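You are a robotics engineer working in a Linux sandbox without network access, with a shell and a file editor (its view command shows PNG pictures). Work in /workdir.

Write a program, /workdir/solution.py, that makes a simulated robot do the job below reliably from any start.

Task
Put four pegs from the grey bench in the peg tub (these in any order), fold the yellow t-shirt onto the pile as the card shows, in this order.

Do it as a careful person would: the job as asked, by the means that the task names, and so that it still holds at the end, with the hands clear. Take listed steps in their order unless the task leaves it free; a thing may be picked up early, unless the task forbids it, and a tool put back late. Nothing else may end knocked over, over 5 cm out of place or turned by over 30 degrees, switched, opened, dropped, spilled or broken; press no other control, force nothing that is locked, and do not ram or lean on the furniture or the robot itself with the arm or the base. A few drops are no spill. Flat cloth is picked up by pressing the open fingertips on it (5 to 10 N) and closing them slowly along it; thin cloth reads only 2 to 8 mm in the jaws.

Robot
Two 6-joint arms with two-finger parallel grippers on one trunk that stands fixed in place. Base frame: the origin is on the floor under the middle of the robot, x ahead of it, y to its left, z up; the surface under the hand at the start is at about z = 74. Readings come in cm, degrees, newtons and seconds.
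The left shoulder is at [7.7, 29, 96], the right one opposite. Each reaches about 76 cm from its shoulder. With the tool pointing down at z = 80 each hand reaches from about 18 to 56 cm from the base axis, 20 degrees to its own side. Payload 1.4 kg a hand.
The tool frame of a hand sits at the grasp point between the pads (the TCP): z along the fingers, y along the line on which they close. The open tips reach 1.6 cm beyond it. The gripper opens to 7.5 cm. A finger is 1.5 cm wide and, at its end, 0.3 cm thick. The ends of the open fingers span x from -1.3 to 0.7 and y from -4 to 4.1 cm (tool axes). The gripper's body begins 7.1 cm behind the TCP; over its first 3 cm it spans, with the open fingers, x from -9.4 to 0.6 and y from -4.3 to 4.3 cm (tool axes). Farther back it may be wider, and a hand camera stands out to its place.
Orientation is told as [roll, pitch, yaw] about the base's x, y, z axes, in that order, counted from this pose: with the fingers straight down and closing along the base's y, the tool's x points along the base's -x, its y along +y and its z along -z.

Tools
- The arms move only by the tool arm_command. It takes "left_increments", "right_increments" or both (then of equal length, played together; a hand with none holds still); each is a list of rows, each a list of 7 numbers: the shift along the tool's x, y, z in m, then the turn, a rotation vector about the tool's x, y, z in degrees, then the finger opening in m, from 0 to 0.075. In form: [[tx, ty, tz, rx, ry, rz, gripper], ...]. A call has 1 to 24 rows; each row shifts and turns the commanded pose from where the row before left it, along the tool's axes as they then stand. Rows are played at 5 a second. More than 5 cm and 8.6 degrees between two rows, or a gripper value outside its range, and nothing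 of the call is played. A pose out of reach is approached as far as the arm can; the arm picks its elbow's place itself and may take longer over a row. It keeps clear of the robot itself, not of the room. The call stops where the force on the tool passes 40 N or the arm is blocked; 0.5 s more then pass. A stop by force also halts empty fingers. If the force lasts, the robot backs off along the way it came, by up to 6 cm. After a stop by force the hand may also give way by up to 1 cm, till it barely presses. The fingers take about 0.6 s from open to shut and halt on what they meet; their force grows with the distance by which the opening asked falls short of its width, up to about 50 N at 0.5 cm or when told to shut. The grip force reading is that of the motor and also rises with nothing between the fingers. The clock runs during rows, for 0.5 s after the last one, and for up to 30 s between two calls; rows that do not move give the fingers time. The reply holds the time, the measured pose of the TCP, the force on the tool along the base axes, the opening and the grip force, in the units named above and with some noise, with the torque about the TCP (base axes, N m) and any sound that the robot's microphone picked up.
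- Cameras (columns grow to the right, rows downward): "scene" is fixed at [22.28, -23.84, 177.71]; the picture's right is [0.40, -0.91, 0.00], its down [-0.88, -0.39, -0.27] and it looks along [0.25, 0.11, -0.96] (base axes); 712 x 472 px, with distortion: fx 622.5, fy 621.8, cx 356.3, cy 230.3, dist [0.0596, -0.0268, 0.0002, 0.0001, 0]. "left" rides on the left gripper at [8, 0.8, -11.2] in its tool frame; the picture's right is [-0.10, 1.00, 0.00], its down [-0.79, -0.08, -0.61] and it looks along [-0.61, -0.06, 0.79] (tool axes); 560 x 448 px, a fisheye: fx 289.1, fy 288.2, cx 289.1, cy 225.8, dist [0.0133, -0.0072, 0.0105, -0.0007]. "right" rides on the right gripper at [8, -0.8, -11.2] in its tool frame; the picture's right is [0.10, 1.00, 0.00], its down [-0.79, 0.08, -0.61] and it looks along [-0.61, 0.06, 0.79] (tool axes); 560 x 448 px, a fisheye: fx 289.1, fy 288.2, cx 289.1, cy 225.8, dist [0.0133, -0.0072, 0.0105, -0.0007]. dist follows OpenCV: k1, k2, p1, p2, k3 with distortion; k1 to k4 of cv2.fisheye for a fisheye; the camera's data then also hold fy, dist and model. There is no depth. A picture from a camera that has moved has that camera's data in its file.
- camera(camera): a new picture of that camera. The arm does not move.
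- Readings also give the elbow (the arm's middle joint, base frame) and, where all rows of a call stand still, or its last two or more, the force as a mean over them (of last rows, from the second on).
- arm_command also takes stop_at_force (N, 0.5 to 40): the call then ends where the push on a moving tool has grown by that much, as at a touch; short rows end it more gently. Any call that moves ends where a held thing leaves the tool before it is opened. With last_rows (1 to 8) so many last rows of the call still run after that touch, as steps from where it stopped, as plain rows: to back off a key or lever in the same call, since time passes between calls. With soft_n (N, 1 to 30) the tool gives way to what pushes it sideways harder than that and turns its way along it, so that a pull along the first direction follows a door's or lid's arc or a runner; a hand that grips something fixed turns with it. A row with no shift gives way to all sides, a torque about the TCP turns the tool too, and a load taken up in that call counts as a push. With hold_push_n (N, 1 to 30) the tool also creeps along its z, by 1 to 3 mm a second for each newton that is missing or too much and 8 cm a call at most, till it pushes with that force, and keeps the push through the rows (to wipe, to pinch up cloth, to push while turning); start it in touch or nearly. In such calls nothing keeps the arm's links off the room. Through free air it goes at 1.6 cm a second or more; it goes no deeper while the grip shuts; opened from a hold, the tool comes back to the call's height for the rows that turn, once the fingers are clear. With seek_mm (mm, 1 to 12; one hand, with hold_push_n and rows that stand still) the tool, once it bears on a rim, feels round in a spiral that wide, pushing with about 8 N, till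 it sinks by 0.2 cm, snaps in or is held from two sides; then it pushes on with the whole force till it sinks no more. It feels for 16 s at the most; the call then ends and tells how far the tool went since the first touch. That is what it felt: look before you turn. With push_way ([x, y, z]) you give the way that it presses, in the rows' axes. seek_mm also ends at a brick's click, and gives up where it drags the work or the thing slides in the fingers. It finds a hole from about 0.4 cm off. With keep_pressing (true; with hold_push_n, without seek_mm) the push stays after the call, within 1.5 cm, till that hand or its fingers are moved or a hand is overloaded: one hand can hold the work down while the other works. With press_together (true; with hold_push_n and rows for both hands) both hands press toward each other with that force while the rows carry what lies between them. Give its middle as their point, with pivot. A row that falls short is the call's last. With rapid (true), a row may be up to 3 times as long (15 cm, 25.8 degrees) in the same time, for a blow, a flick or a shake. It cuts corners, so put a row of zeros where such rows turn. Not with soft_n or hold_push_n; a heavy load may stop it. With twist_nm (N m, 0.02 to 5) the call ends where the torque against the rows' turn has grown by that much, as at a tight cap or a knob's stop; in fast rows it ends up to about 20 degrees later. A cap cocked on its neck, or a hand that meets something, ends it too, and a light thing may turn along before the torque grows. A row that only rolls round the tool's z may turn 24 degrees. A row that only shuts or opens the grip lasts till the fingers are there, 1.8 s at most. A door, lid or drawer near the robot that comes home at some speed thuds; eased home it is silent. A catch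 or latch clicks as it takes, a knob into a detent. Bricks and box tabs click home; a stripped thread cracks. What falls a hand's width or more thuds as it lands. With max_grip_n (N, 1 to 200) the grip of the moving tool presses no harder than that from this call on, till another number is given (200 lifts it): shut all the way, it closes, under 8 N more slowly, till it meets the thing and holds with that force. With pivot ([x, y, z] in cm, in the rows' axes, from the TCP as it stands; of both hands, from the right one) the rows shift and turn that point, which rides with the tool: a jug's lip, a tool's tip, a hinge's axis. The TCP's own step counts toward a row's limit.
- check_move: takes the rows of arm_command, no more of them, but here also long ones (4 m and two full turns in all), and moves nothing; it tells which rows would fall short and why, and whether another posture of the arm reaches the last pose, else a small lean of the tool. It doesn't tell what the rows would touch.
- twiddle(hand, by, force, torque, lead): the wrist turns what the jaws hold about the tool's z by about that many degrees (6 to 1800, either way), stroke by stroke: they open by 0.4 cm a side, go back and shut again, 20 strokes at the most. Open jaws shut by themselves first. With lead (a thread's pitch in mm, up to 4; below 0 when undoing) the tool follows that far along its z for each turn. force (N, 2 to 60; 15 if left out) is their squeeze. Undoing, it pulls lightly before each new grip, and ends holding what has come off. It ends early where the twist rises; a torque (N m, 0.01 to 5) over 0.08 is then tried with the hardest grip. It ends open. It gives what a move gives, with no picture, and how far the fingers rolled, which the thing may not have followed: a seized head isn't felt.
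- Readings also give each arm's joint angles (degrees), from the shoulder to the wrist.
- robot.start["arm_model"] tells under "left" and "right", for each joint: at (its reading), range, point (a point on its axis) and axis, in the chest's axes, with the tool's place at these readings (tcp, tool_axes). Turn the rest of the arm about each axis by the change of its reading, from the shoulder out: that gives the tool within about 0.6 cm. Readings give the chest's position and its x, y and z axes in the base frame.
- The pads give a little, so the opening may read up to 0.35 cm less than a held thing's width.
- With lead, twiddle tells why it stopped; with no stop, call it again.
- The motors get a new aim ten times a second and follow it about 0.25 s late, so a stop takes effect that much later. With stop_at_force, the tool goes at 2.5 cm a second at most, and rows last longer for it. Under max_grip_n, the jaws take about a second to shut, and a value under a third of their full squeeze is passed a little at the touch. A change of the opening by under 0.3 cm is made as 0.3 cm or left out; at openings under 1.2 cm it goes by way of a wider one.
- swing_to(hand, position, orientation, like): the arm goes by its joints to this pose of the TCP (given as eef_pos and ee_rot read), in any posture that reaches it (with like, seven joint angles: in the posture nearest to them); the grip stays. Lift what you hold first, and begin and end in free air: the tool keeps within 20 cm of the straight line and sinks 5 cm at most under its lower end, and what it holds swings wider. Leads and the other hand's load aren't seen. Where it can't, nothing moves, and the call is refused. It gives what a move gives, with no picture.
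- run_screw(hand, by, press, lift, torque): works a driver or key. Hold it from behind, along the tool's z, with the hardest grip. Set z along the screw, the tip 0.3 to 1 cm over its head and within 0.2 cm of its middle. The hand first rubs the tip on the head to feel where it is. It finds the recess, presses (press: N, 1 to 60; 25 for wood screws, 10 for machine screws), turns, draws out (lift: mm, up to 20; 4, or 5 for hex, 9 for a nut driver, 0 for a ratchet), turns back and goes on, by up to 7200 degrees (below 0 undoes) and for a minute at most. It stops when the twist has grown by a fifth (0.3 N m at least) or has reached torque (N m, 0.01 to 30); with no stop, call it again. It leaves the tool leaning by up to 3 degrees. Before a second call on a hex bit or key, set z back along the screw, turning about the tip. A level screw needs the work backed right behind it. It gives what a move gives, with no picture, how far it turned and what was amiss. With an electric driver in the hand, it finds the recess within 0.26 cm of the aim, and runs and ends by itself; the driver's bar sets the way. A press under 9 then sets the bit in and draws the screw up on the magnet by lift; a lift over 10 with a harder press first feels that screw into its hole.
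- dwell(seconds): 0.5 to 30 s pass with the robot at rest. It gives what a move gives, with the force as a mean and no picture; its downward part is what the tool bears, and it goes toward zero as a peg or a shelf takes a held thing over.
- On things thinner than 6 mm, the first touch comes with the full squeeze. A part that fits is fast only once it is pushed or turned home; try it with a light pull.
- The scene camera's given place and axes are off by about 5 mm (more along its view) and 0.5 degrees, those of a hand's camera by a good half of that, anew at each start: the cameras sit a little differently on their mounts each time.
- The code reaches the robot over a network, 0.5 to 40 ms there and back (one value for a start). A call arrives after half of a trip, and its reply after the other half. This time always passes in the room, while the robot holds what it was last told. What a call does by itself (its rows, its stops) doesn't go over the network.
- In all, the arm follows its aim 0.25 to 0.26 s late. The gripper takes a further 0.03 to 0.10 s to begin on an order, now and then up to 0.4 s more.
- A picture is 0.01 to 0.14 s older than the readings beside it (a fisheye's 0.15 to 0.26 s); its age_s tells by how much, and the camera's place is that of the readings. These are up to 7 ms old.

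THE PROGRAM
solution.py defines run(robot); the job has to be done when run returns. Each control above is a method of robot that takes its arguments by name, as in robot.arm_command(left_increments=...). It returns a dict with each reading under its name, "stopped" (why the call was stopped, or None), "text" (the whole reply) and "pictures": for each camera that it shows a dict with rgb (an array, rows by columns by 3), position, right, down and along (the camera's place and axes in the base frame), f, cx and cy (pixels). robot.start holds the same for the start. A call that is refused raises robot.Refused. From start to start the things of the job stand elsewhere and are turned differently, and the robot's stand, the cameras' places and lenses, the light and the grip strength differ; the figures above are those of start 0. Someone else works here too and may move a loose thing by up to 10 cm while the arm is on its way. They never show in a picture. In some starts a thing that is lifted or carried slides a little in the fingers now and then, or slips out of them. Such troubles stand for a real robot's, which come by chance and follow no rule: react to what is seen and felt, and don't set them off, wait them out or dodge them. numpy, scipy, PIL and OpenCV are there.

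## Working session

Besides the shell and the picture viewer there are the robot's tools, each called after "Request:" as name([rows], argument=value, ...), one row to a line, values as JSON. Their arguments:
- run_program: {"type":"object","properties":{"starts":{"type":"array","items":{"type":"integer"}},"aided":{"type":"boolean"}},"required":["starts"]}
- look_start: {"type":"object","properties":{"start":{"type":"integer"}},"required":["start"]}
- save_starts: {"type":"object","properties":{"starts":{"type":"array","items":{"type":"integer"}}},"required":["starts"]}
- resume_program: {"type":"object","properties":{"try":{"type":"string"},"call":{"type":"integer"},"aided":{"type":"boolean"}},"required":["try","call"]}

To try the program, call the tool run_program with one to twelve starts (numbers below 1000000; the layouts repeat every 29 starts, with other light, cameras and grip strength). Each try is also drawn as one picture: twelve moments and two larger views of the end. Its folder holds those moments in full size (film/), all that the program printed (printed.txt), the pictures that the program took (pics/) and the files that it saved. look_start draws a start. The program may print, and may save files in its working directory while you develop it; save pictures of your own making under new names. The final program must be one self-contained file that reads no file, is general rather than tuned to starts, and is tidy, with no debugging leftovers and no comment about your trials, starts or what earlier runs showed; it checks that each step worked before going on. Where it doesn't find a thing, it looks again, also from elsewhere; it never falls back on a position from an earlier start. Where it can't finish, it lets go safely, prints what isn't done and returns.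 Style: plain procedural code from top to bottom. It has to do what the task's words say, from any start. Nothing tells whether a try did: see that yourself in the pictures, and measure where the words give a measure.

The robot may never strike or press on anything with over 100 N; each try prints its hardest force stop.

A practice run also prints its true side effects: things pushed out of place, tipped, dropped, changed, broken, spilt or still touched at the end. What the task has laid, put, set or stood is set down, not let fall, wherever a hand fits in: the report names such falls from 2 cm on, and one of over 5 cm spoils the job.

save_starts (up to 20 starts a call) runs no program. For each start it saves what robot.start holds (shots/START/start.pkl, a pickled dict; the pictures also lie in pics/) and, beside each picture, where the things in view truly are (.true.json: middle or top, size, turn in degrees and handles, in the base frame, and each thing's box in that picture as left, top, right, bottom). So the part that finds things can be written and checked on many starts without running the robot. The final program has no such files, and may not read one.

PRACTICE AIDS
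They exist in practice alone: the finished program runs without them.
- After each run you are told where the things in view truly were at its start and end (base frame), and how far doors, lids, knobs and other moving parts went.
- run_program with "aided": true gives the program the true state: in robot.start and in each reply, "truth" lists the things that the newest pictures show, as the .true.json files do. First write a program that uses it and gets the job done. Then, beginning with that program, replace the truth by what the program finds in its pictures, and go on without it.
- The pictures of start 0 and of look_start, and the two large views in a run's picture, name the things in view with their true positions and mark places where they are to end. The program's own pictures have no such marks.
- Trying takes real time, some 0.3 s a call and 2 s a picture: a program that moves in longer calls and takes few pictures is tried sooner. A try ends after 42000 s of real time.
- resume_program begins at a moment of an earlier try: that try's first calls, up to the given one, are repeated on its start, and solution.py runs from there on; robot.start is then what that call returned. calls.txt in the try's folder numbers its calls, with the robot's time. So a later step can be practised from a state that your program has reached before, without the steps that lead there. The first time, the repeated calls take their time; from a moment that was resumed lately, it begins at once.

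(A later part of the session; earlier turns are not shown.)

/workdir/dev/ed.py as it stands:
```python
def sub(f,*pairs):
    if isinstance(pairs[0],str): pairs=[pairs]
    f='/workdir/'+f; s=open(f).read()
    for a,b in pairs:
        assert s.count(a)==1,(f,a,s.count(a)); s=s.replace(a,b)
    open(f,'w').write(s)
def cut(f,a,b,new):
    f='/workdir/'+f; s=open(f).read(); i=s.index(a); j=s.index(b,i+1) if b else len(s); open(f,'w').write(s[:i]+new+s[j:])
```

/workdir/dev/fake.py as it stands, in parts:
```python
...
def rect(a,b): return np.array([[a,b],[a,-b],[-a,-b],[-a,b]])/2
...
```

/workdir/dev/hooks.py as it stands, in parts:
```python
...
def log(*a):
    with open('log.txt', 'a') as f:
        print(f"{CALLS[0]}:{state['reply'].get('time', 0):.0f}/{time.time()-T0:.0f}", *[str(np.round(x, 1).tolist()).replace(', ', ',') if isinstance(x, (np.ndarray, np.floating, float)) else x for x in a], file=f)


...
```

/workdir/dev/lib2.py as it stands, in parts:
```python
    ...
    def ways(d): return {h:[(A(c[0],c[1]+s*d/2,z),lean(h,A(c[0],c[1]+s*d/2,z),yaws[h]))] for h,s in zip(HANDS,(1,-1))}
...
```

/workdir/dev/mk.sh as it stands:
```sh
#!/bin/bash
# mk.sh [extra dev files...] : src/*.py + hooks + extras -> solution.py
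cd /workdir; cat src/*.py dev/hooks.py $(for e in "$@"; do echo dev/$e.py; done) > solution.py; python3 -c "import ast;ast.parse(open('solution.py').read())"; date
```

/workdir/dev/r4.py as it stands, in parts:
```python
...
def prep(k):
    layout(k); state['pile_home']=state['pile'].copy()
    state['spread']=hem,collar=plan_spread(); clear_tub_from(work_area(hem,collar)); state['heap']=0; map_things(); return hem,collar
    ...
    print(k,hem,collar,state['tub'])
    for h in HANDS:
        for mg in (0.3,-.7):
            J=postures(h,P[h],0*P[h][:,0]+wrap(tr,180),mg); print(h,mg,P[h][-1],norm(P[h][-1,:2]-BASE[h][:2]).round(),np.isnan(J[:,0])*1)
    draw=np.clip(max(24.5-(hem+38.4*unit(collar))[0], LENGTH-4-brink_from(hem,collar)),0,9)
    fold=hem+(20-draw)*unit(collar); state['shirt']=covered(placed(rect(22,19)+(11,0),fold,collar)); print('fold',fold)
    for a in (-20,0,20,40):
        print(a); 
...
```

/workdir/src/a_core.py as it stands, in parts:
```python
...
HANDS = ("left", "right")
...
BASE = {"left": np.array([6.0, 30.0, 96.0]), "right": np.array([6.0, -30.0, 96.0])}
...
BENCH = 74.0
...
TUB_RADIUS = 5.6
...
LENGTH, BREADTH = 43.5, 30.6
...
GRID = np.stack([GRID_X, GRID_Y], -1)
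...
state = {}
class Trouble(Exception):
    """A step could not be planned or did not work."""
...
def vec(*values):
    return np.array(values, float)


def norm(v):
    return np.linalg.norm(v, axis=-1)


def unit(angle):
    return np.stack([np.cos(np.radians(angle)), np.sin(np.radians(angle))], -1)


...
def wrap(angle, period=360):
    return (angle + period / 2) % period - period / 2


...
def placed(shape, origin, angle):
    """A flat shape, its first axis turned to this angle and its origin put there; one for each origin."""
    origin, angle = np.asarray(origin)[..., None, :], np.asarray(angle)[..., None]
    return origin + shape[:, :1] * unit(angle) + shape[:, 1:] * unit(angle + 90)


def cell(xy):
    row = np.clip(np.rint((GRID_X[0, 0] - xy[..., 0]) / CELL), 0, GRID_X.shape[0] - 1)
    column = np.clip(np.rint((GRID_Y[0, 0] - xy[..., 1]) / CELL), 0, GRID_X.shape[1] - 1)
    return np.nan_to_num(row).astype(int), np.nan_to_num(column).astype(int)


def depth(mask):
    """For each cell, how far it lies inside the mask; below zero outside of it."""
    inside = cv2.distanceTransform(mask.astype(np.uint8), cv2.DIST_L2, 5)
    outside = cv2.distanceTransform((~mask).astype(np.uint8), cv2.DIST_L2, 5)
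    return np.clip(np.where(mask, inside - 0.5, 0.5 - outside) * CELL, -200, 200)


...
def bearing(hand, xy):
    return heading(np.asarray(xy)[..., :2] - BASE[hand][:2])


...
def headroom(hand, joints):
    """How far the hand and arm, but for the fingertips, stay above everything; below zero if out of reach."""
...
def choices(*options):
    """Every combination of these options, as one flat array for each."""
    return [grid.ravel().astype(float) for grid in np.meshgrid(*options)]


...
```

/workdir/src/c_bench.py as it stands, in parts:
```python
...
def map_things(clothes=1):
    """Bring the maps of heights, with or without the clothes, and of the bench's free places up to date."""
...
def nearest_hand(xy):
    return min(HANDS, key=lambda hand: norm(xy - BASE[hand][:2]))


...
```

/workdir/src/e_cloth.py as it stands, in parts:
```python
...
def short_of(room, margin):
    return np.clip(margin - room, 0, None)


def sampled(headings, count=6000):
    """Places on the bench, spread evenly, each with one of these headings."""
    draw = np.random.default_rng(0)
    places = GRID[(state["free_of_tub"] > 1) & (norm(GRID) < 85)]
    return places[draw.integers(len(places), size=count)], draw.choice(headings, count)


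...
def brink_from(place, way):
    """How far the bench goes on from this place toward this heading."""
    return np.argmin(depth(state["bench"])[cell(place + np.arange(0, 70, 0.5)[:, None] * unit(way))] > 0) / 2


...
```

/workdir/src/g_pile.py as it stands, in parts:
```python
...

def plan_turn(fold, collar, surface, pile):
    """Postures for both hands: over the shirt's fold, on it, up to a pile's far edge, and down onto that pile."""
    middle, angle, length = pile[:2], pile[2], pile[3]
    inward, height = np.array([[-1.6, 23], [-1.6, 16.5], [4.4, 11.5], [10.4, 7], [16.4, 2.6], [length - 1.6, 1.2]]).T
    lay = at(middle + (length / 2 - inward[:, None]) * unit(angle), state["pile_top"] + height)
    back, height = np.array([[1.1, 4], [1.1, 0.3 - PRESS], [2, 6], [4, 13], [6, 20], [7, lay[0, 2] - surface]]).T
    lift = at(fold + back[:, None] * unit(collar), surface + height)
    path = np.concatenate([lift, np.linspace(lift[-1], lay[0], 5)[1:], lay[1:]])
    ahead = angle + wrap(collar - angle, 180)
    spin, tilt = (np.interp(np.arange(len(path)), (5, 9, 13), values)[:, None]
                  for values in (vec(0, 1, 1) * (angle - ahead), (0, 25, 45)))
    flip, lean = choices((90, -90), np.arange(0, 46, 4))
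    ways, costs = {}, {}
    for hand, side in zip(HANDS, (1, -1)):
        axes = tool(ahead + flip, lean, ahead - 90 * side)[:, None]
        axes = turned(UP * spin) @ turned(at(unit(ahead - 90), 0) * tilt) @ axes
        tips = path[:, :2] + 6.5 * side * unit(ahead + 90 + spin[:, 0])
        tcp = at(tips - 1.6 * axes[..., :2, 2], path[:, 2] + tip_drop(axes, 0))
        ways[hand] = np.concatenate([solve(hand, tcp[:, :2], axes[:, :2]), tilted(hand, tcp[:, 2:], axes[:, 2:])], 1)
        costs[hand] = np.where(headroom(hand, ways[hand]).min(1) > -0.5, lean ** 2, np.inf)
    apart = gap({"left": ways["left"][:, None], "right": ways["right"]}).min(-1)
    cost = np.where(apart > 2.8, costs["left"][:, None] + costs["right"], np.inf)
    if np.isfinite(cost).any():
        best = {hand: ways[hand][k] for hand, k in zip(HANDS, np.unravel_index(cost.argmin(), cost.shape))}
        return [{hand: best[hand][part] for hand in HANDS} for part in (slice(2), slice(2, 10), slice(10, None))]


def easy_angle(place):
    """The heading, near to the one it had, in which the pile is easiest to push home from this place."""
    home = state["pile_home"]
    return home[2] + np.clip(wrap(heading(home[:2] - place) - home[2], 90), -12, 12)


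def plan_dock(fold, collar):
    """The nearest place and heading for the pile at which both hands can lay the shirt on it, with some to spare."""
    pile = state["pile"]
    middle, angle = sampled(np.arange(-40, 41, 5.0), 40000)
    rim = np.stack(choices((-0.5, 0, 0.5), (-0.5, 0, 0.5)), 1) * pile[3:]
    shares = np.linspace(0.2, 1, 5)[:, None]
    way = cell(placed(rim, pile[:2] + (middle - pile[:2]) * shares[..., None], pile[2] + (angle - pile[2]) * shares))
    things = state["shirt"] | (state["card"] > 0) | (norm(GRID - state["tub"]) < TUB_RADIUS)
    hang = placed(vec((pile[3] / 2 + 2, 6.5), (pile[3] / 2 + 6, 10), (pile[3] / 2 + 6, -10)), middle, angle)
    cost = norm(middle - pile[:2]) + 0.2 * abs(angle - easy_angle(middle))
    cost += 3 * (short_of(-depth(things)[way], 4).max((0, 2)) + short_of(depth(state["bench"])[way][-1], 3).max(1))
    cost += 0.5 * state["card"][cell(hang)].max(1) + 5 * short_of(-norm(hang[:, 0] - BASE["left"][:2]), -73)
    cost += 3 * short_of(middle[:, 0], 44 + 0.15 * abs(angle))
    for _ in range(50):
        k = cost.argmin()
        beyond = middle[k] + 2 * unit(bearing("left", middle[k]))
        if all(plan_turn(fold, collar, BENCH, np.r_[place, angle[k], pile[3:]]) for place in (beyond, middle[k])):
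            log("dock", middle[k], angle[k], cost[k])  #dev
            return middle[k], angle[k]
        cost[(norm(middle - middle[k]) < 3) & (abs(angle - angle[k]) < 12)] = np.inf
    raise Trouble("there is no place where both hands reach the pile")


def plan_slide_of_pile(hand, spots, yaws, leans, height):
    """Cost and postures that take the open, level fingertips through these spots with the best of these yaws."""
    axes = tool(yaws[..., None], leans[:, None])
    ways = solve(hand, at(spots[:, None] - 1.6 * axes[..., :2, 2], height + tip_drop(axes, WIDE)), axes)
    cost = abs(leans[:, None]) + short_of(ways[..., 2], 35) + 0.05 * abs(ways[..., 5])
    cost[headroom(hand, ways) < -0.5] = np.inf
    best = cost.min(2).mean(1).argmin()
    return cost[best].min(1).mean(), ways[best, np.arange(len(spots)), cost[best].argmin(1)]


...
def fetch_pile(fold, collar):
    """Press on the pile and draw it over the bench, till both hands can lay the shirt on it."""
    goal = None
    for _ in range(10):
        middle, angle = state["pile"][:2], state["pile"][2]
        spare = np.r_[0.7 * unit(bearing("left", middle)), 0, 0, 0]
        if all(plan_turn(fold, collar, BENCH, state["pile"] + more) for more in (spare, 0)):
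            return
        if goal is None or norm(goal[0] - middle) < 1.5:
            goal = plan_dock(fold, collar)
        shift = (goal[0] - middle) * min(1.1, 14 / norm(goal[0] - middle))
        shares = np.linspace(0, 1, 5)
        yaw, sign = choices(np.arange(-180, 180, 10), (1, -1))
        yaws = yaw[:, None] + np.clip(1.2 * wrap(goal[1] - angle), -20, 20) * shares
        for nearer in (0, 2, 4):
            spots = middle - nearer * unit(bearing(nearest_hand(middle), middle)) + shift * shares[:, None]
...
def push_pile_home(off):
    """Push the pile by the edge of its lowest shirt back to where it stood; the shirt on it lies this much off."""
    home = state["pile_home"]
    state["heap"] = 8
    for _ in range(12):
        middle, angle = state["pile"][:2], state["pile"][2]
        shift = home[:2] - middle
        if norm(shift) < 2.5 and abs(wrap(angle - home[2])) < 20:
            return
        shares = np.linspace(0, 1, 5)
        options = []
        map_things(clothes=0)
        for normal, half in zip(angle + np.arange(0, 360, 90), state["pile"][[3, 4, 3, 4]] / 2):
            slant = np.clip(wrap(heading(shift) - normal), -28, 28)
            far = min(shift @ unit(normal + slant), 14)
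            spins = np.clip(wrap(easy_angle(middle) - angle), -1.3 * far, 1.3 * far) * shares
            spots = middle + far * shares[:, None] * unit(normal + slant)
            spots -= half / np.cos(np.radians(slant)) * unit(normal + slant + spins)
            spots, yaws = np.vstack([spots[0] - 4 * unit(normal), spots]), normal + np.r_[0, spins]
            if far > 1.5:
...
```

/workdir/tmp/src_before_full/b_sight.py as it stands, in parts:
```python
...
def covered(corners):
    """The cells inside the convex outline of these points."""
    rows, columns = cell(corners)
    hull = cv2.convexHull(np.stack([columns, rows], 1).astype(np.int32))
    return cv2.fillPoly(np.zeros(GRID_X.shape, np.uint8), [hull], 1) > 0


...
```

```bash
cd /workdir; python3 - <<'E'
import sys; sys.path.insert(0,'dev')
from ed import *
cut('src/g_pile.py','def plan_dock','def plan_slide_of_pile','''def can_turn(fold, collar, spare):
    """Whether both hands can lay the shirt on the pile where it stands, and could if it stood this much farther off."""
    more = np.r_[spare * unit(bearing("left", state["pile"])), 0, 0, 0]
    return all(plan_turn(fold, collar, BENCH, pile) for pile in (state["pile"] + more, state["pile"]))


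def plan_dock(fold, collar):
    """The nearest place and heading for the pile at which both hands can lay the shirt on it, with some to spare."""
    pile = state["pile"]
    middle, angle = sampled(np.arange(-40, 41, 5.0), 40000)
    rim = np.stack(choices((-0.5, 0, 0.5), (-0.5, 0, 0.5)), 1) * pile[3:]
    shares = np.linspace(0.2, 1, 5)[:, None]
    way = cell(placed(rim, pile[:2] + (middle - pile[:2]) * shares[..., None], pile[2] + (angle - pile[2]) * shares))
    room = -depth(state["shirt"] | (state["card"] > 0) | (norm(GRID - state["tub"]) < TUB_RADIUS))[way].max((0, 2))
    hang = placed(vec((pile[3] / 2 + 2, 6.5), (pile[3] / 2 + 6, 10), (pile[3] / 2 + 6, -10)), middle, angle)
    cost = norm(middle - pile[:2]) + 0.6 * abs(angle - easy_angle(middle)) + 3 * short_of(room, 4) + 99 * (room < 1)
    cost += 3 * short_of(depth(state["bench"])[way][-1], 3).max(1) + 3 * short_of(middle[:, 0], 44 + 0.15 * abs(angle))
    cost += 0.5 * state["card"][cell(hang)].max(1) + 5 * short_of(-norm(hang[:, 0] - BASE["left"][:2]), -73)
    try:
        for _ in range(50):
            best = cost.argmin()
            state["pile"] = np.r_[middle[best], angle[best], pile[3:]]
            map_things()
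            if can_turn(fold, collar, 2):
                log("dock", middle[best], angle[best], cost[best])  #dev
                return middle[best], angle[best]
            cost[(norm(middle - middle[best]) < 3) & (abs(angle - angle[best]) < 12)] = np.inf
    finally:
        state["pile"] = pile
        map_things()
    raise Trouble("there is no place where both hands reach the pile")


''')
sub('src/g_pile.py',('''        spare = np.r_[0.7 * unit(bearing("left", middle)), 0, 0, 0]
        if all(plan_turn(fold, collar, BENCH, state["pile"] + more) for more in (spare, 0)):
''','''        if can_turn(fold, collar, 0.7):
'''),('''        shift = home[:2] - middle
        if norm(shift) < 2.5 and abs(wrap(angle - home[2])) < 20:
            return
''','''        shift = home[:2] - middle
        if norm(shift) < 2.5:
            return
        if abs(shift @ unit(angle + 90)) > 4:
            shift -= 1.3 * short_of(-norm(home[:2] - BASE[nearest_hand(home[:2])][:2]), -57) * unit(angle)
'''))
E
cd dev; python3 r5.py 0 1 2 3 5 6 7 8 9 10 11 12 13 & python3 r5.py 14 15 17 18 19 20 21 22 23 24 25 26 28 > /workdir/tmp/o2; wait; cat /workdir/tmp/o2
```

```text
0 [68. -0.] [66. 28.] lay 10.0 home [ 63. -70. -17.] dock[ 46. -26.]-5.0 Dr Dr Dr Dr Pr265:14 Pr246:14 Pr241:10 Pr-22:14 [-2.  1. -5.] 5
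1 [65. -2.] [66. 24.] lay 8.0 home [ 48. -72. -22.] dock[ 44. -28.]0.0 Dr Dr Dr Pr260:14 Pr260:14 Pr260:9 Pr-10:3 [ 0.  0. 12.] 5
2 [66.  0.] [66. 30.] lay 8.0 home [ 49. -62. -11.] dock[ 46. -27.]0.0 Dr Dr Dr Pr271:14 Pr271:14 Pr271:7 [ 0.  0. 12.] 4
3 [60. -6.] [59. 29.] lay 10.0 home [ 46. -50. -22.] dock[ 46. -32.]15.0 Dr Dr Pr261:14 Pr260:4 [ 0.  0. 12.] 3
5 [68.  0.] [66. 28.] lay 10.0 home [ 48. -60. -15.] dock[ 44. -28.]0.0 Dr Dr Pr267:14 Pr267:11 [ 0.  0. 12.] 4
6 [65. -3.] [63. 48.] lay 9.0 home [ 53. -43. -17.] dock[ 46. -25.]0.0 Dr Dr Pr265:14 Pr265:6 [-0. -0. 12.] 4
7 [60. 10.] [65. 42.] lay 4.0 home [ 33. -41.   0.] there is no place where both hands reach the pile [ 33. -41.   0.] 24
8 [66.  3.] [58. 42.] lay 10.0 home [ 46. -53. -15.] dock[ 44. -28.]0.0 Dr Dr Pr267:14 Pr267:10 [ 0.  0. 12.] 4
9 [64. -0.] [66. 26.] lay 8.0 home [ 41. -59.  -4.] dock[ 46. -26.]0.0 Dr Dr Dr Pr261:14 Pr261:14 Pr261:6 [-0.  0. -5.] 7
10 [56.  2.] [66. 33.] lay 10.0 home [ 51. -56. -15.] there is no place where both hands reach the pile [ 51. -56. -15.] 21
11 [64. -6.] [55. 47.] lay 11.0 home [ 45. -48.  32.] dock[ 47. -32.]20.0 Dr Pr290:13 [  0.  -0. -12.] 3
12 [68.  1.] [66. 34.] lay 10.0 home [ 57. -57.  -3.] dock[ 46. -31.]10.0 Dr Dr Pr279:14 Pr279:11 [-1. -0. 12.] 4
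13 [66. -0.] [64. 37.] lay 11.0 home [ 50. -49.  27.] dock[ 47. -30.]15.0 Dr Pr285:13 [  0.   0. -12.] 3
14 [65.  1.] [65. 38.] lay 9.0 home [ 43. -48.   7.] dock[ 44. -30.]0.0 Dr Dr Pr268:14 Pr268:4 [ 0.  0. -9.] 4
15 [68.  0.] [65. 38.] lay 10.0 home [ 64. -57.  16.] dock[ 51. -26.]25.0 Dr Dr Dr Pr293:14 Pr298:14 Pr288:8 Pr28:9 [ 0.  0. 12.] 6
17 [68.  1.] [66. 33.] lay 9.0 home [ 55. -59.  36.] dock[ 51. -31.]25.0 Dr Dr Dr Pr294:14 Pr294:14 [ -0.   0. -12.] 5
18 [68.  1.] [59. 42.] lay 9.0 home [ 51. -55.  -4.] dock[ 46. -30.]10.0 Dr Dr Pr278:14 Pr278:11 [ 0.  0. 12.] 3
19 [64. -8.] [59. 31.] lay 11.0 home [ 44. -64. -16.] dock[ 43. -30.]0.0 Dr Dr Dr Pr266:14 Pr266:14 Pr266:5 [ 0.  0. 12.] 4
20 [67.  2.] [54. 43.] lay 9.0 home [ 53. -45.  19.] dock[ 47. -30.]20.0 Dr Pr290:13 [0. 0. 2.] 3
21 [ 64. -11.] [64. 16.] lay 12.0 home [ 41. -76. -29.] dock[ 46. -35.]15.0 Dr Dr Dr Dr Pr267:14 Pr253:14 Pr253:13 [-1.  0. 12.] 5
22 [67. -4.] [66. 27.] lay 11.0 home [ 41. -67.  34.] dock[ 47. -33.]20.0 Dr Dr Dr Pr292:14 Pr292:14 Pr299:6 [ 1. -0. -4.] 4
23 [64.  5.] [65. 36.] lay 11.0 home [ 39. -56.   7.] dock[ 44. -27.]-5.0 Dr Dr Pr265:14 Pr265:11 [  0.   0. -12.] 3
24 [68. -0.] [59. 39.] lay 10.0 home [ 55. -51. -25.] dock[ 46. -25.]-10.0 Dr Dr Pr257:14 Pr-26:10 the pile is not back in its place [ 58. -47. -26.] 5
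25 [64.  5.] [64. 42.] lay 9.0 home [ 47. -50.  22.] dock[ 46. -24.]10.0 Dr Dr there is no place where both hands reach the pile [ 46. -25.  10.] 24
26 [68. -0.] [64. 38.] lay 9.0 home [ 52. -58.  -8.] dock[ 44. -30.]5.0 Dr Dr Pr274:14 Pr274:11 [ 0.  0. 12.] 4
28 [66.  3.] [55. 43.] lay 10.0 home [ 47. -30.  -4.] [0. 0. 0.] 2
```

```bash
cd /workdir; cat > dev/r6.py <<'E'
from r4 import *
np.set_printoptions(precision=1,suppress=True,linewidth=200)
src=open('/workdir/src/g_pile.py').read(); src=src[src.index('def plan_turn'):src.index('def easy_angle')]
src=src.replace("    if np.isfinite(cost).any():","""    for h in HANDS:
        hr=headroom(h,ways[h]); print(h); 
        for r,f,l in zip(hr,flip,lean):
            if l%8==0: print(f,l,r.clip(-9,9).round().astype(int))
    print('apart',apart.max())
    if np.isfinite(cost).any():""")
exec(src)
k=int(sys.argv[1]); hem,collar=prep(k)
draw=np.clip(max(24.5-(hem+38.4*unit(collar))[0], LENGTH-4-brink_from(hem,collar)),0,9)
fold=hem+(20-draw)*unit(collar); state['shirt']=covered(placed(rect(22,19)+(11,0),fold,collar)); print(fold,collar)
state['pile'][:3]=list(map(float,sys.argv[2:5])); map_things(); print(bool(plan_turn(fold,collar,BENCH,state['pile'])))
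E
cd dev; python3 r6.py 25 46 -25 10; python3 r6.py 10 43 -31 5
```

```text
[45.  5.] 180.0
left
90.0 0.0 [ 7  2  9  9  9  9 -9 -9 -9 -9 -9 -9 -9 -9 -9]
-90.0 0.0 [7 2 9 9 9 9 9 9 9 9 9 9 7 2 0]
90.0 8.0 [ 6  2  8  9  9  9 -9 -9 -9 -9 -9 -9 -9 -9 -9]
-90.0 8.0 [7 3 9 9 9 9 9 9 9 9 9 9 7 2 3]
90.0 16.0 [ 6  2  8  9  9  9 -9 -9 -9 -9 -9 -9 -9 -9 -9]
-90.0 16.0 [7 3 9 9 9 9 9 9 9 9 9 9 7 3 5]
90.0 24.0 [ 6  2  8  9  9  9  9 -9 -9 -9 -9 -9 -9 -9 -9]
-90.0 24.0 [7 3 9 9 9 9 9 9 9 9 9 9 7 3 4]
90.0 32.0 [ 6  1  8  9  9  9  9 -9 -9 -9 -9 -9 -9 -9 -9]
-90.0 32.0 [7 3 9 9 9 9 9 9 9 9 9 9 7 3 3]
90.0 40.0 [ 5  1  7  9  9  9  9 -9 -9 -9 -9 -9 -9 -9 -9]
-90.0 40.0 [7 3 9 9 9 9 9 9 9 9 9 9 7 2 1]
right
90.0 0.0 [7 2 9 9 9 9 9 9 9 9 9 9 7 2 4]
-90.0 0.0 [-9 -9 -9 -9 -9 -9  9  9  9  9  9  9  7  2  4]
90.0 8.0 [7 3 9 9 9 9 9 9 9 9 9 9 7 2 4]
-90.0 8.0 [-9 -9 -9 -9 -9 -9  9  9  9  9  9  9  7  2  4]
90.0 16.0 [7 3 9 9 9 9 9 9 9 9 9 9 7 3 5]
-90.0 16.0 [-9 -9 -9 -9 -9 -9  9  9  9  9  9  9  7  2  4]
90.0 24.0 [ 7  3  9  9  9  9  9  9  9  9  9  9  7  2 -9]
-90.0 24.0 [-9 -9 -9 -9 -9 -9  9  9  9  9  9  9  7  2  0]
90.0 32.0 [ 6  1  8  9  9  9  9  9  9  9  9  9  6 -9 -9]
-90.0 32.0 [-9 -9 -9 -9 -9 -9  9  9  9  9  9  9  6  1  0]
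90.0 40.0 [ 4 -1  6  9  9  9  9  9  9  9  9  9  4 -9 -9]
-90.0 40.0 [-9 -9 -9 -9 -9 -9  9  9  9  9  9  9  6  1  0]
apart 3.3457996998973676
True
[42.9  2.3] 180.0
left
90.0 0.0 [-9 -9 -9 -9 -9 -9 -9 -9 -9 -9 -9 -9 -9 -9 -9]
-90.0 0.0 [ 7  2  9  9  9  9  9  9  9 -9  9  9  7  1 -5]
90.0 8.0 [ 6  2  8  9  9 -9 -9 -9 -9 -9 -9 -9 -9 -9 -9]
-90.0 8.0 [ 7  3  9  9  9  9  9  9  9  9  9  9  7  2 -1]
90.0 16.0 [ 6  2  8  9  9  9 -9 -9 -9 -9 -9 -9 -9 -9 -9]
-90.0 16.0 [7 3 9 9 9 9 9 9 9 9 9 9 7 2 0]
90.0 24.0 [ 6  2  8  9  9  9 -9 -9 -9 -9 -9 -9 -9 -9 -9]
-90.0 24.0 [7 3 9 9 9 9 9 9 9 9 9 9 7 3 0]
90.0 32.0 [ 6  1  8  9  9  9 -9 -9 -9 -9 -9 -9 -9 -9 -9]
-90.0 32.0 [7 3 9 9 9 9 9 9 9 9 9 9 7 3 0]
90.0 40.0 [ 5  1  7  9  9  9 -9 -9 -9 -9 -9 -9 -9 -9 -9]
-90.0 40.0 [ 7  3  9  9  9  9  9  9  9  9  9  9  7  2 -1]
right
90.0 0.0 [ 7  2  9  9  9  9  9  9  9  9  9  9  7  2 -9]
-90.0 0.0 [-9 -9 -9 -9 -9 -9  9  9  9  9  9  9  7  2  3]
90.0 8.0 [ 7  3  9  9  9  9  9  9  9  9  9  9  7  2 -9]
-90.0 8.0 [-9 -9 -9 -9 -9 -9  9  9  9  9  9  9  7  2  4]
90.0 16.0 [ 7  3  9  9  9  9  9  9  9  9  9  9  7 -9 -9]
-90.0 16.0 [ 6  2  8 -9 -9 -9  9  9  9  9  9  9  7  2  1]
90.0 24.0 [ 7  3  9  9  9  9  9  9  9  9  9  9  1 -9 -9]
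-90.0 24.0 [ 6  2  8  9 -9 -9  9  9  9  9  9  9  7  2  0]
90.0 32.0 [ 7  3  9  9  9  9  9  9  9  9  9  9 -9 -9 -9]
-90.0 32.0 [6 1 8 9 9 9 9 9 9 9 9 9 6 1 0]
90.0 40.0 [ 7  3  9  9  9  9  9  9  9 -9  9 -9 -9 -9 -9]
-90.0 40.0 [5 1 7 9 9 9 9 9 9 9 9 9 6 1 0]
apart 7.797765030671057
True
```

```bash
cd /workdir; dev/mk.sh; cat dev/cl.py dev/tops.py
```

```text
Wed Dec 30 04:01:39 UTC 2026
"""compact cloth log: cl.py run starts"""
import sys,re
for st in sys.argv[2:]:
    t=open(f'/workdir/runs/{sys.argv[1]}_start{st}/log.txt').read().split('checkpoint pegs')[-1]; out=f'== {st}'
    for l in t.split('\n'):
        m=re.match(r'(\d+):\d+/(\d+) (.*)',l)
        if not m:
            if 'Error' in l or 'Trouble:' in l: out+=' '+l[-70:]
            continue
        s=m[3]
        if s.startswith('seen'): out+=f'\n{s.split()[1]}@{m[1]}/{m[2]} a{s.split()[3]}'
        elif not re.match('press|span|creep|STOP|lay two 40 |hem 0|Traceback|pile|carry',s): out+=' | '+re.sub(r'(\.\d)\d+',r'\1',s)[:75]
    print(out)
"""tops.py run starts... : contact sheet of kept top views"""
from off import *
run=sys.argv[1]; rows=[]; N=int(os.environ.get('N',10)); S=float(os.environ.get('S',.5)); F=int(os.environ.get('F',0))
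for st in sys.argv[2:]:
    ims=[]
    for f in sorted(glob.glob(f'runs/{run}_start{st}/top*.pkl'))[F:F+N]:
        im,m,t,call=pickle.loads(zlib.decompress(open(f,'rb').read())); im=im.copy()
        im[abs(depth(m))<.2]=(0,255,255)
        if t.get('own_corners'):
            for c,p in zip('HHSSN',t['own_corners']+[t['neck']]): cv2.putText(im,c,tuple((px(p)+(-7,7)).tolist()),0,.75,(255,0,0),2)
        im=im[80:350,150:450].copy(); cv2.putText(im,f'{st}/{f[-6:-4]}:{call}',(2,22),0,.8,(255,255,255),2); ims.append(cv2.resize(im,None,fx=S,fy=S,interpolation=cv2.INTER_AREA))
    rows+=ims+[np.zeros((int(round(270*S)),int(300*S),3),np.uint8)]*(N-len(ims))
save(rows,N)
```

Request:
run_program(starts=[116,117,118,121,124,127,128,129,130,133,136,144], aided=true)

```text
start 116: the program ran to its end; ended at 1588 s after 980 calls; force stops 0; side effects: wash tee is still touched; picture: runs/030_start116/film.png
truly, at the start (base frame, cm): peg middle [39.5, -3.7, 74.8], turned -45.0 degrees; peg tub middle [59.6, 7.1, 76.3], turned 25.0 degrees; peg middle [34.8, 4.5, 74.8], turned -1.0 degrees; peg middle [43.5, 14.0, 74.8], turned 28.0 degrees; peg middle [33.0, 10.7, 74.8], turned 17.0 degrees; yellow t-shirt middle [53.1, -33.8, 76.2], its own corners (two of the hem, then the upper outer ends) [[49.2, -37.7, 74.3], [53.3, -33.1, 74.2], [58.3, -38.5, 74.1], [45.1, -24.5, 74.2]], the middle of its top edge [56.2, -29.0, 74.2], 22% lying open
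truly, at the end (base frame, cm): peg tub middle [65.1, 26.9, 76.3], turned 23.0 degrees; peg middle [64.2, 26.3, 75.2], turned -23.0 degrees; peg middle [65.6, 28.1, 76.8], turned -24.0 degrees; peg middle [64.2, 26.4, 76.8], turned -23.0 degrees; yellow t-shirt middle [33.3, 2.1, 74.9], its own corners (two of the hem, then the upper outer ends) [[34.5, 25.6, 75.6], [36.7, 8.0, 74.1], [30.7, -21.3, 74.7], [51.6, 13.3, 74.1]], the middle of its top edge [42.8, -11.2, 74.2], 54% lying open

start 117: the program ran to its end; ended at 1308 s after 840 calls; force stops 0; side effects: none; picture: runs/030_start117/film.png
truly, at the start (base frame, cm): peg middle [68.5, -7.5, 74.8], turned -54.0 degrees; peg tub middle [52.6, -13.1, 76.3], turned -148.0 degrees; peg middle [38.6, 0.4, 74.8], turned -15.0 degrees; peg middle [33.0, -13.2, 74.8], turned -1.0 degrees; peg middle [48.5, 5.4, 74.8], turned -8.0 degrees; yellow t-shirt middle [56.3, -35.1, 76.2], its own corners (two of the hem, then the upper outer ends) [[51.2, -37.3, 74.3], [56.8, -34.6, 74.2], [59.4, -41.4, 74.1], [52.3, -23.5, 74.2]], the middle of its top edge [61.0, -31.8, 74.2], 22% lying open
truly, at the end (base frame, cm): peg middle [52.0, -11.2, 75.2], turned 19.0 degrees; peg tub middle [52.7, -12.9, 76.3], turned -139.0 degrees; peg middle [53.3, -14.4, 75.2], turned 18.0 degrees; peg middle [53.2, -12.6, 75.2], turned 19.0 degrees; peg middle [53.2, -14.2, 76.8], turned 25.0 degrees; yellow t-shirt middle [47.6, -73.4, 79.7], its own corners (two of the hem, then the upper outer ends) [[58.1, -70.2, 78.3], [53.0, -86.1, 77.8], [51.8, -77.0, 78.7], [53.0, -67.4, 80.9]], the middle of its top edge [58.1, -73.4, 78.5], 28% lying open

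start 118: the program ran to its end; ended at 1462 s after 926 calls; force stops 4, the hardest at 52 N; side effects: none; picture: runs/030_start118/film.png
truly, at the start (base frame, cm): peg middle [31.3, -7.6, 74.8], turned 25.0 degrees; peg tub middle [55.0, 8.1, 76.3], turned -20.0 degrees; peg middle [31.5, 12.8, 74.8], turned 35.0 degrees; peg middle [31.4, 0.2, 74.8], turned 31.0 degrees; peg middle [41.6, 7.3, 74.8], turned -37.0 degrees; yellow t-shirt middle [50.2, -29.7, 76.2], its own corners (two of the hem, then the upper outer ends) [[46.2, -33.6, 74.3], [50.4, -29.0, 74.2], [55.3, -34.5, 74.1], [42.3, -20.3, 74.2]], the middle of its top edge [53.4, -24.9, 74.2], 22% lying open
truly, at the end (base frame, cm): peg middle [68.7, 28.9, 75.2], turned 161.0 degrees; peg tub middle [68.4, 27.6, 76.3], turned -16.0 degrees; peg middle [68.0, 26.8, 75.2], turned -26.0 degrees; peg middle [68.6, 28.6, 76.8], turned 156.0 degrees; peg middle [68.6, 26.7, 76.8], turned 160.0 degrees; yellow t-shirt middle [46.7, -0.9, 75.0], its own corners (two of the hem, then the upper outer ends) [[66.7, 2.2, 75.2], [66.1, -0.7, 75.6], [35.9, -3.5, 74.9], [37.6, 7.7, 74.1]], the middle of its top edge [27.2, -2.2, 74.2], 47% lying open
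Stopped, as the shirt could not be folded. Not done: fold the shirt; lay the shirt on the pile; put the pile and the tub back.

start 121: the program ran to its end; ended at 1195 s after 712 calls; force stops 2, the hardest at 52 N; side effects: wash tee is still touched; picture: runs/030_start121/film.png
truly, at the start (base frame, cm): peg middle [44.8, 17.2, 74.8], turned -28.0 degrees; peg tub middle [67.0, 2.3, 76.3], turned 35.0 degrees; peg middle [50.0, 2.7, 74.8], turned 16.0 degrees; peg middle [38.4, 0.0, 74.8], turned -18.0 degrees; peg middle [53.2, 9.8, 74.8], turned -45.0 degrees; yellow t-shirt middle [65.0, -27.7, 76.2], its own corners (two of the hem, then the upper outer ends) [[60.9, -31.5, 74.3], [65.2, -27.0, 74.2], [70.0, -32.6, 74.1], [57.2, -18.2, 74.2]], the middle of its top edge [68.2, -22.9, 74.2], 22% lying open
truly, at the end (base frame, cm): peg middle [66.9, 30.9, 75.2], turned -23.0 degrees; peg tub middle [66.2, 29.0, 76.3], turned 40.0 degrees; peg middle [66.4, 29.3, 75.2], turned -22.0 degrees; peg middle [66.5, 31.1, 76.8], turned -15.0 degrees; peg middle [65.4, 27.9, 75.2], turned -21.0 degrees; yellow t-shirt middle [18.3, 53.4, 76.0], its own corners (two of the hem, then the upper outer ends) [[25.0, 53.0, 61.6], [22.6, 50.1, 50.9], [14.5, 58.4, 62.7], [17.6, 59.2, 92.4]], the middle of its top edge [16.3, 58.3, 89.4], 12% lying open
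Stopped, as a move fell short. Not done: fold the shirt; lay the shirt on the pile; put the pile and the tub back.

start 124: the program ran to its end; ended at 942 s after 577 calls; force stops 0; side effects: none; picture: runs/030_start124/film.png
truly, at the start (base frame, cm): peg middle [33.7, 15.3, 74.8], turned -19.0 degrees; peg tub middle [47.2, 23.9, 76.3], turned -98.0 degrees; peg middle [29.9, 22.8, 74.8], turned 20.0 degrees; peg middle [33.5, 6.6, 74.8], turned -5.0 degrees; peg middle [48.0, 9.2, 74.8], turned 145.0 degrees; yellow t-shirt middle [47.5, -21.9, 76.2], its own corners (two of the hem, then the upper outer ends) [[42.7, -24.7, 74.3], [47.8, -21.3, 74.2], [51.3, -27.7, 74.1], [42.0, -10.9, 74.2]], the middle of its top edge [51.7, -18.0, 74.2], 22% lying open
truly, at the end (base frame, cm): peg middle [47.8, 24.2, 75.2], turned -21.0 degrees; peg tub middle [47.3, 22.8, 76.3], turned -102.0 degrees; peg middle [47.0, 21.1, 75.2], turned -11.0 degrees; peg middle [47.4, 24.2, 76.8], turned 152.0 degrees; peg middle [46.8, 20.6, 76.8], turned -8.0 degrees; yellow t-shirt middle [45.7, -52.6, 79.6], its own corners (two of the hem, then the upper outer ends) [[56.9, -43.5, 78.0], [52.8, -64.1, 78.5], [47.6, -57.5, 78.6], [48.5, -47.8, 79.4]], the middle of its top edge [57.2, -54.3, 78.3], 30% lying open; folded green t-shirt middle [46.6, -53.2, 77.1], turned -96.0 degrees; folded blue t-shirt middle [46.8, -53.2, 75.0], turned -94.0 degrees

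start 127: the program ran to its end; ended at 1757 s after 1041 calls; force stops 0; side effects: wash tee is still touched; picture: runs/030_start127/film.png
truly, at the start (base frame, cm): peg middle [41.4, 30.3, 74.8], turned 116.0 degrees; peg tub middle [55.1, 12.9, 76.3], turned -51.0 degrees; peg middle [40.6, 16.5, 74.8], turned -74.0 degrees; peg middle [27.8, 32.5, 74.8], turned -42.0 degrees; peg middle [30.6, 18.5, 74.8], turned 24.0 degrees; yellow t-shirt middle [43.6, -5.8, 76.2], its own corners (two of the hem, then the upper outer ends) [[39.0, -9.0, 74.3], [43.9, -5.1, 74.2], [47.9, -11.3, 74.1], [37.1, 4.7, 74.2]], the middle of its top edge [47.4, -1.5, 74.2], 22% lying open
truly, at the end (base frame, cm): peg tub middle [55.2, 46.6, 76.3], turned -63.0 degrees; peg middle [55.4, 46.3, 75.2], turned -29.0 degrees; peg middle [56.1, 48.3, 76.8], turned 153.0 degrees; peg middle [56.0, 46.4, 76.8], turned -29.0 degrees; yellow t-shirt middle [41.3, -4.4, 74.8], its own corners (two of the hem, then the upper outer ends) [[52.1, 17.8, 74.7], [29.2, 13.7, 75.3], [27.9, -16.4, 75.7], [61.9, -7.8, 74.1]], the middle of its top edge [42.9, -18.6, 74.2], 78% lying open; folding card middle [80.4, 1.9, 87.3], turned -77.0 degrees

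start 128: the program ran to its end; ended at 1784 s after 1050 calls; force stops 0; side effects: wash tee is still touched; picture: runs/030_start128/film.png
truly, at the start (base frame, cm): peg middle [41.0, -2.9, 74.8], turned 29.0 degrees; peg tub middle [68.2, 3.5, 76.3], turned -162.0 degrees; peg middle [46.5, -10.3, 74.8], turned 172.0 degrees; peg middle [42.1, 7.0, 74.8], turned 8.0 degrees; peg middle [45.5, 14.6, 74.8], turned -25.0 degrees; yellow t-shirt middle [53.2, -33.0, 76.2], its own corners (two of the hem, then the upper outer ends) [[47.9, -34.6, 74.3], [53.7, -32.4, 74.2], [55.7, -39.5, 74.1], [50.3, -21.0, 74.2]], the middle of its top edge [58.2, -30.0, 74.2], 22% lying open
truly, at the end (base frame, cm): peg middle [67.0, 34.2, 75.2], turned -15.0 degrees; peg tub middle [67.0, 32.6, 76.3], turned -158.0 degrees; peg middle [67.7, 32.2, 75.2], turned -18.0 degrees; peg middle [66.9, 33.9, 76.8], turned 156.0 degrees; peg middle [65.3, 30.9, 76.2], turned -38.0 degrees; yellow t-shirt middle [48.8, -5.7, 75.8], its own corners (two of the hem, then the upper outer ends) [[37.9, -3.0, 77.9], [45.4, 14.4, 74.7], [49.9, -8.0, 74.1], [43.3, -13.2, 74.1]], the middle of its top edge [51.6, -24.1, 76.5], 34% lying open

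start 129: the program ran to its end; ended at 893 s after 565 calls; force stops 0; side effects: none; picture: runs/030_start129/film.png
truly, at the start (base frame, cm): peg middle [46.2, 0.8, 74.8], turned -13.0 degrees; peg tub middle [53.1, 20.1, 76.3], turned 59.0 degrees; peg middle [40.1, 22.5, 74.8], turned -23.0 degrees; peg middle [30.3, 22.8, 74.8], turned 35.0 degrees; peg middle [27.4, 10.7, 74.8], turned 9.0 degrees; yellow t-shirt middle [52.1, -25.2, 76.2], its own corners (two of the hem, then the upper outer ends) [[47.5, -28.4, 74.3], [52.3, -24.5, 74.2], [56.4, -30.7, 74.1], [45.7, -14.7, 74.1]], the middle of its top edge [55.9, -20.9, 74.2], 22% lying open
truly, at the end (base frame, cm): peg middle [53.9, 20.8, 75.2], turned 163.0 degrees; peg tub middle [53.0, 19.6, 76.3], turned 59.0 degrees; peg middle [53.0, 17.6, 75.2], turned 5.0 degrees; peg middle [53.6, 22.0, 76.7], turned -17.0 degrees; peg middle [52.2, 19.4, 76.1], turned -6.0 degrees; yellow t-shirt middle [50.4, -49.5, 79.7], its own corners (two of the hem, then the upper outer ends) [[59.1, -39.8, 78.7], [62.5, -54.5, 78.8], [53.0, -50.7, 78.8], [51.5, -43.9, 79.9]], the middle of its top edge [61.0, -48.8, 78.4], 27% lying open

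start 130: the program ran to its end; ended at 1074 s after 653 calls; force stops 1, the hardest at 40 N; side effects: wash pile was pushed out of place; picture: runs/030_start130/film.png
truly, at the start (base frame, cm): peg middle [31.4, 6.5, 74.8], turned 8.0 degrees; peg tub middle [63.2, 17.5, 76.3], turned 102.0 degrees; peg middle [28.4, 24.5, 74.8], turned -6.0 degrees; peg middle [39.8, 14.7, 74.8], turned 27.0 degrees; peg middle [51.0, 5.5, 74.8], turned 142.0 degrees; yellow t-shirt middle [44.5, -19.5, 76.2], its own corners (two of the hem, then the upper outer ends) [[39.7, -22.2, 74.3], [44.9, -18.9, 74.2], [48.3, -25.4, 74.1], [39.3, -8.4, 74.2]], the middle of its top edge [48.9, -15.7, 74.2], 22% lying open
truly, at the end (base frame, cm): peg middle [68.3, 37.8, 75.2], turned 153.0 degrees; peg tub middle [67.2, 36.6, 76.3], turned 97.0 degrees; peg middle [67.8, 35.8, 75.2], turned 161.0 degrees; peg middle [67.4, 38.1, 76.8], turned -23.0 degrees; peg middle [63.5, 37.6, 78.2], turned 61.0 degrees; yellow t-shirt middle [37.8, 0.5, 75.5], its own corners (two of the hem, then the upper outer ends) [[28.2, 4.2, 74.9], [29.2, -4.5, 75.2], [36.0, -3.7, 75.6], [37.4, 7.1, 75.2]], the middle of its top edge [26.5, 1.0, 74.2], 25% lying open; folded green t-shirt middle [44.5, -30.3, 77.1], turned -91.0 degrees; folded blue t-shirt middle [44.4, -31.5, 75.0], turned -94.0 degrees; folding card middle [78.6, -31.8, 87.3], turned -88.0 degrees
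Stopped, as stopped in row 4 (right hand): the force on the tool passed its limit at 40 N (the readings are from after the stop); the commanded pose is now the measured one. Not done: lay the shirt on the pile; put the pile and the tub back.

start 133: the program ran to its end; ended at 1206 s after 728 calls; force stops 0; side effects: none; picture: runs/030_start133/film.png
truly, at the start (base frame, cm): peg middle [60.2, 15.8, 74.8], turned 150.0 degrees; peg tub middle [49.1, -3.9, 76.3], turned 112.0 degrees; peg middle [33.7, 12.1, 74.8], turned -39.0 degrees; peg middle [46.5, 10.4, 74.8], turned -14.0 degrees; peg middle [47.1, 19.9, 74.8], turned 35.0 degrees; yellow t-shirt middle [52.2, -31.2, 76.2], its own corners (two of the hem, then the upper outer ends) [[47.8, -34.6, 74.3], [52.5, -30.5, 74.2], [56.8, -36.4, 74.1], [45.2, -21.0, 74.2]], the middle of its top edge [55.8, -26.7, 74.2], 22% lying open
truly, at the end (base frame, cm): peg middle [67.5, 32.9, 75.2], turned -42.0 degrees; peg tub middle [66.6, 32.3, 76.3], turned 104.0 degrees; peg middle [65.6, 32.1, 75.2], turned -46.0 degrees; peg middle [67.5, 33.1, 76.8], turned 130.0 degrees; peg middle [64.8, 31.0, 76.6], turned -50.0 degrees; yellow t-shirt middle [59.9, -59.2, 79.9], its own corners (two of the hem, then the upper outer ends) [[60.6, -46.7, 78.0], [72.1, -62.9, 79.4], [68.7, -59.7, 79.5], [58.2, -51.3, 80.2]], the middle of its top edge [68.5, -52.9, 78.3], 28% lying open; folded green t-shirt middle [60.3, -58.7, 77.1], turned -56.0 degrees; folded blue t-shirt middle [58.7, -56.3, 75.0], turned -52.0 degrees
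Stopped, as the pile is not back in its place. Not done: put the pile and the tub back.

start 136: the program ran to its end; ended at 1743 s after 1059 calls; force stops 0; side effects: wash tee is still touched; picture: runs/030_start136/film.png
truly, at the start (base frame, cm): peg middle [57.8, 30.7, 74.8], turned -178.0 degrees; peg tub middle [56.0, 3.4, 76.3], turned 109.0 degrees; peg middle [43.1, 12.1, 74.8], turned 37.0 degrees; peg middle [53.1, 20.9, 74.8], turned 1.0 degrees; peg middle [37.9, 29.7, 74.8], turned -8.0 degrees; yellow t-shirt middle [53.2, -20.7, 76.2], its own corners (two of the hem, then the upper outer ends) [[47.8, -21.8, 74.3], [53.8, -20.3, 74.2], [55.0, -27.5, 74.1], [51.6, -8.5, 74.2]], the middle of its top edge [58.5, -18.4, 74.2], 22% lying open
truly, at the end (base frame, cm): peg tub middle [58.6, 42.0, 76.3], turned 99.0 degrees; peg middle [58.5, 41.8, 75.2], turned -31.0 degrees; peg middle [59.7, 43.7, 76.8], turned 143.0 degrees; peg middle [57.9, 42.2, 76.8], turned -37.0 degrees; yellow t-shirt middle [65.1, 0.1, 75.0], its own corners (two of the hem, then the upper outer ends) [[45.2, 15.8, 74.8], [52.7, -11.4, 74.5], [67.5, -17.8, 74.9], [70.6, 20.9, 74.6]], the middle of its top edge [64.3, -3.6, 75.7], 54% lying open; folding card middle [82.8, -21.7, 87.3], turned -96.0 degrees; folded green t-shirt middle [54.5, -44.2, 77.1], turned -72.0 degrees; folded blue t-shirt middle [54.7, -44.6, 75.0], turned -75.0 degrees

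start 144: the program ran to its end; ended at 1746 s after 1109 calls; force stops 2, the hardest at 49 N; side effects: wash tee is still touched; picture: runs/030_start144/film.png
truly, at the start (base frame, cm): peg middle [54.3, 23.5, 74.8], turned -124.0 degrees; peg tub middle [54.5, 43.3, 76.3], turned -12.0 degrees; peg middle [40.1, 18.8, 74.8], turned 12.0 degrees; peg middle [40.4, 44.7, 74.8], turned -2.0 degrees; peg middle [37.6, 33.6, 74.8], turned 20.0 degrees; yellow t-shirt middle [57.5, 1.5, 76.2], its own corners (two of the hem, then the upper outer ends) [[52.1, 0.0, 74.3], [58.0, 2.0, 74.2], [59.7, -5.2, 74.1], [55.1, 13.5, 74.1]], the middle of its top edge [62.6, 4.2, 74.2], 22% lying open; folded green t-shirt middle [48.8, -29.2, 77.1], turned -94.0 degrees; folded blue t-shirt middle [48.6, -30.5, 75.0], turned -97.0 degrees
truly, at the end (base frame, cm): peg middle [54.7, 44.8, 75.2], turned 9.0 degrees; peg tub middle [54.6, 43.3, 76.3], turned -12.0 degrees; peg middle [55.4, 42.6, 75.2], turned 14.0 degrees; peg middle [54.6, 45.0, 76.8], turned 8.0 degrees; peg middle [55.0, 42.2, 76.8], turned -165.0 degrees; yellow t-shirt middle [63.7, 8.6, 75.1], its own corners (two of the hem, then the upper outer ends) [[52.1, 22.7, 74.4], [70.9, 31.7, 74.2], [53.6, 9.3, 74.4], [53.4, -6.7, 74.9]], the middle of its top edge [67.3, -7.8, 74.4], 54% lying open; folding card middle [84.2, 7.3, 87.3], turned -81.0 degrees; folded green t-shirt middle [48.5, -30.2, 77.1], turned -91.0 degrees; folded blue t-shirt middle [46.8, -31.6, 75.0], turned -90.0 degrees
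```

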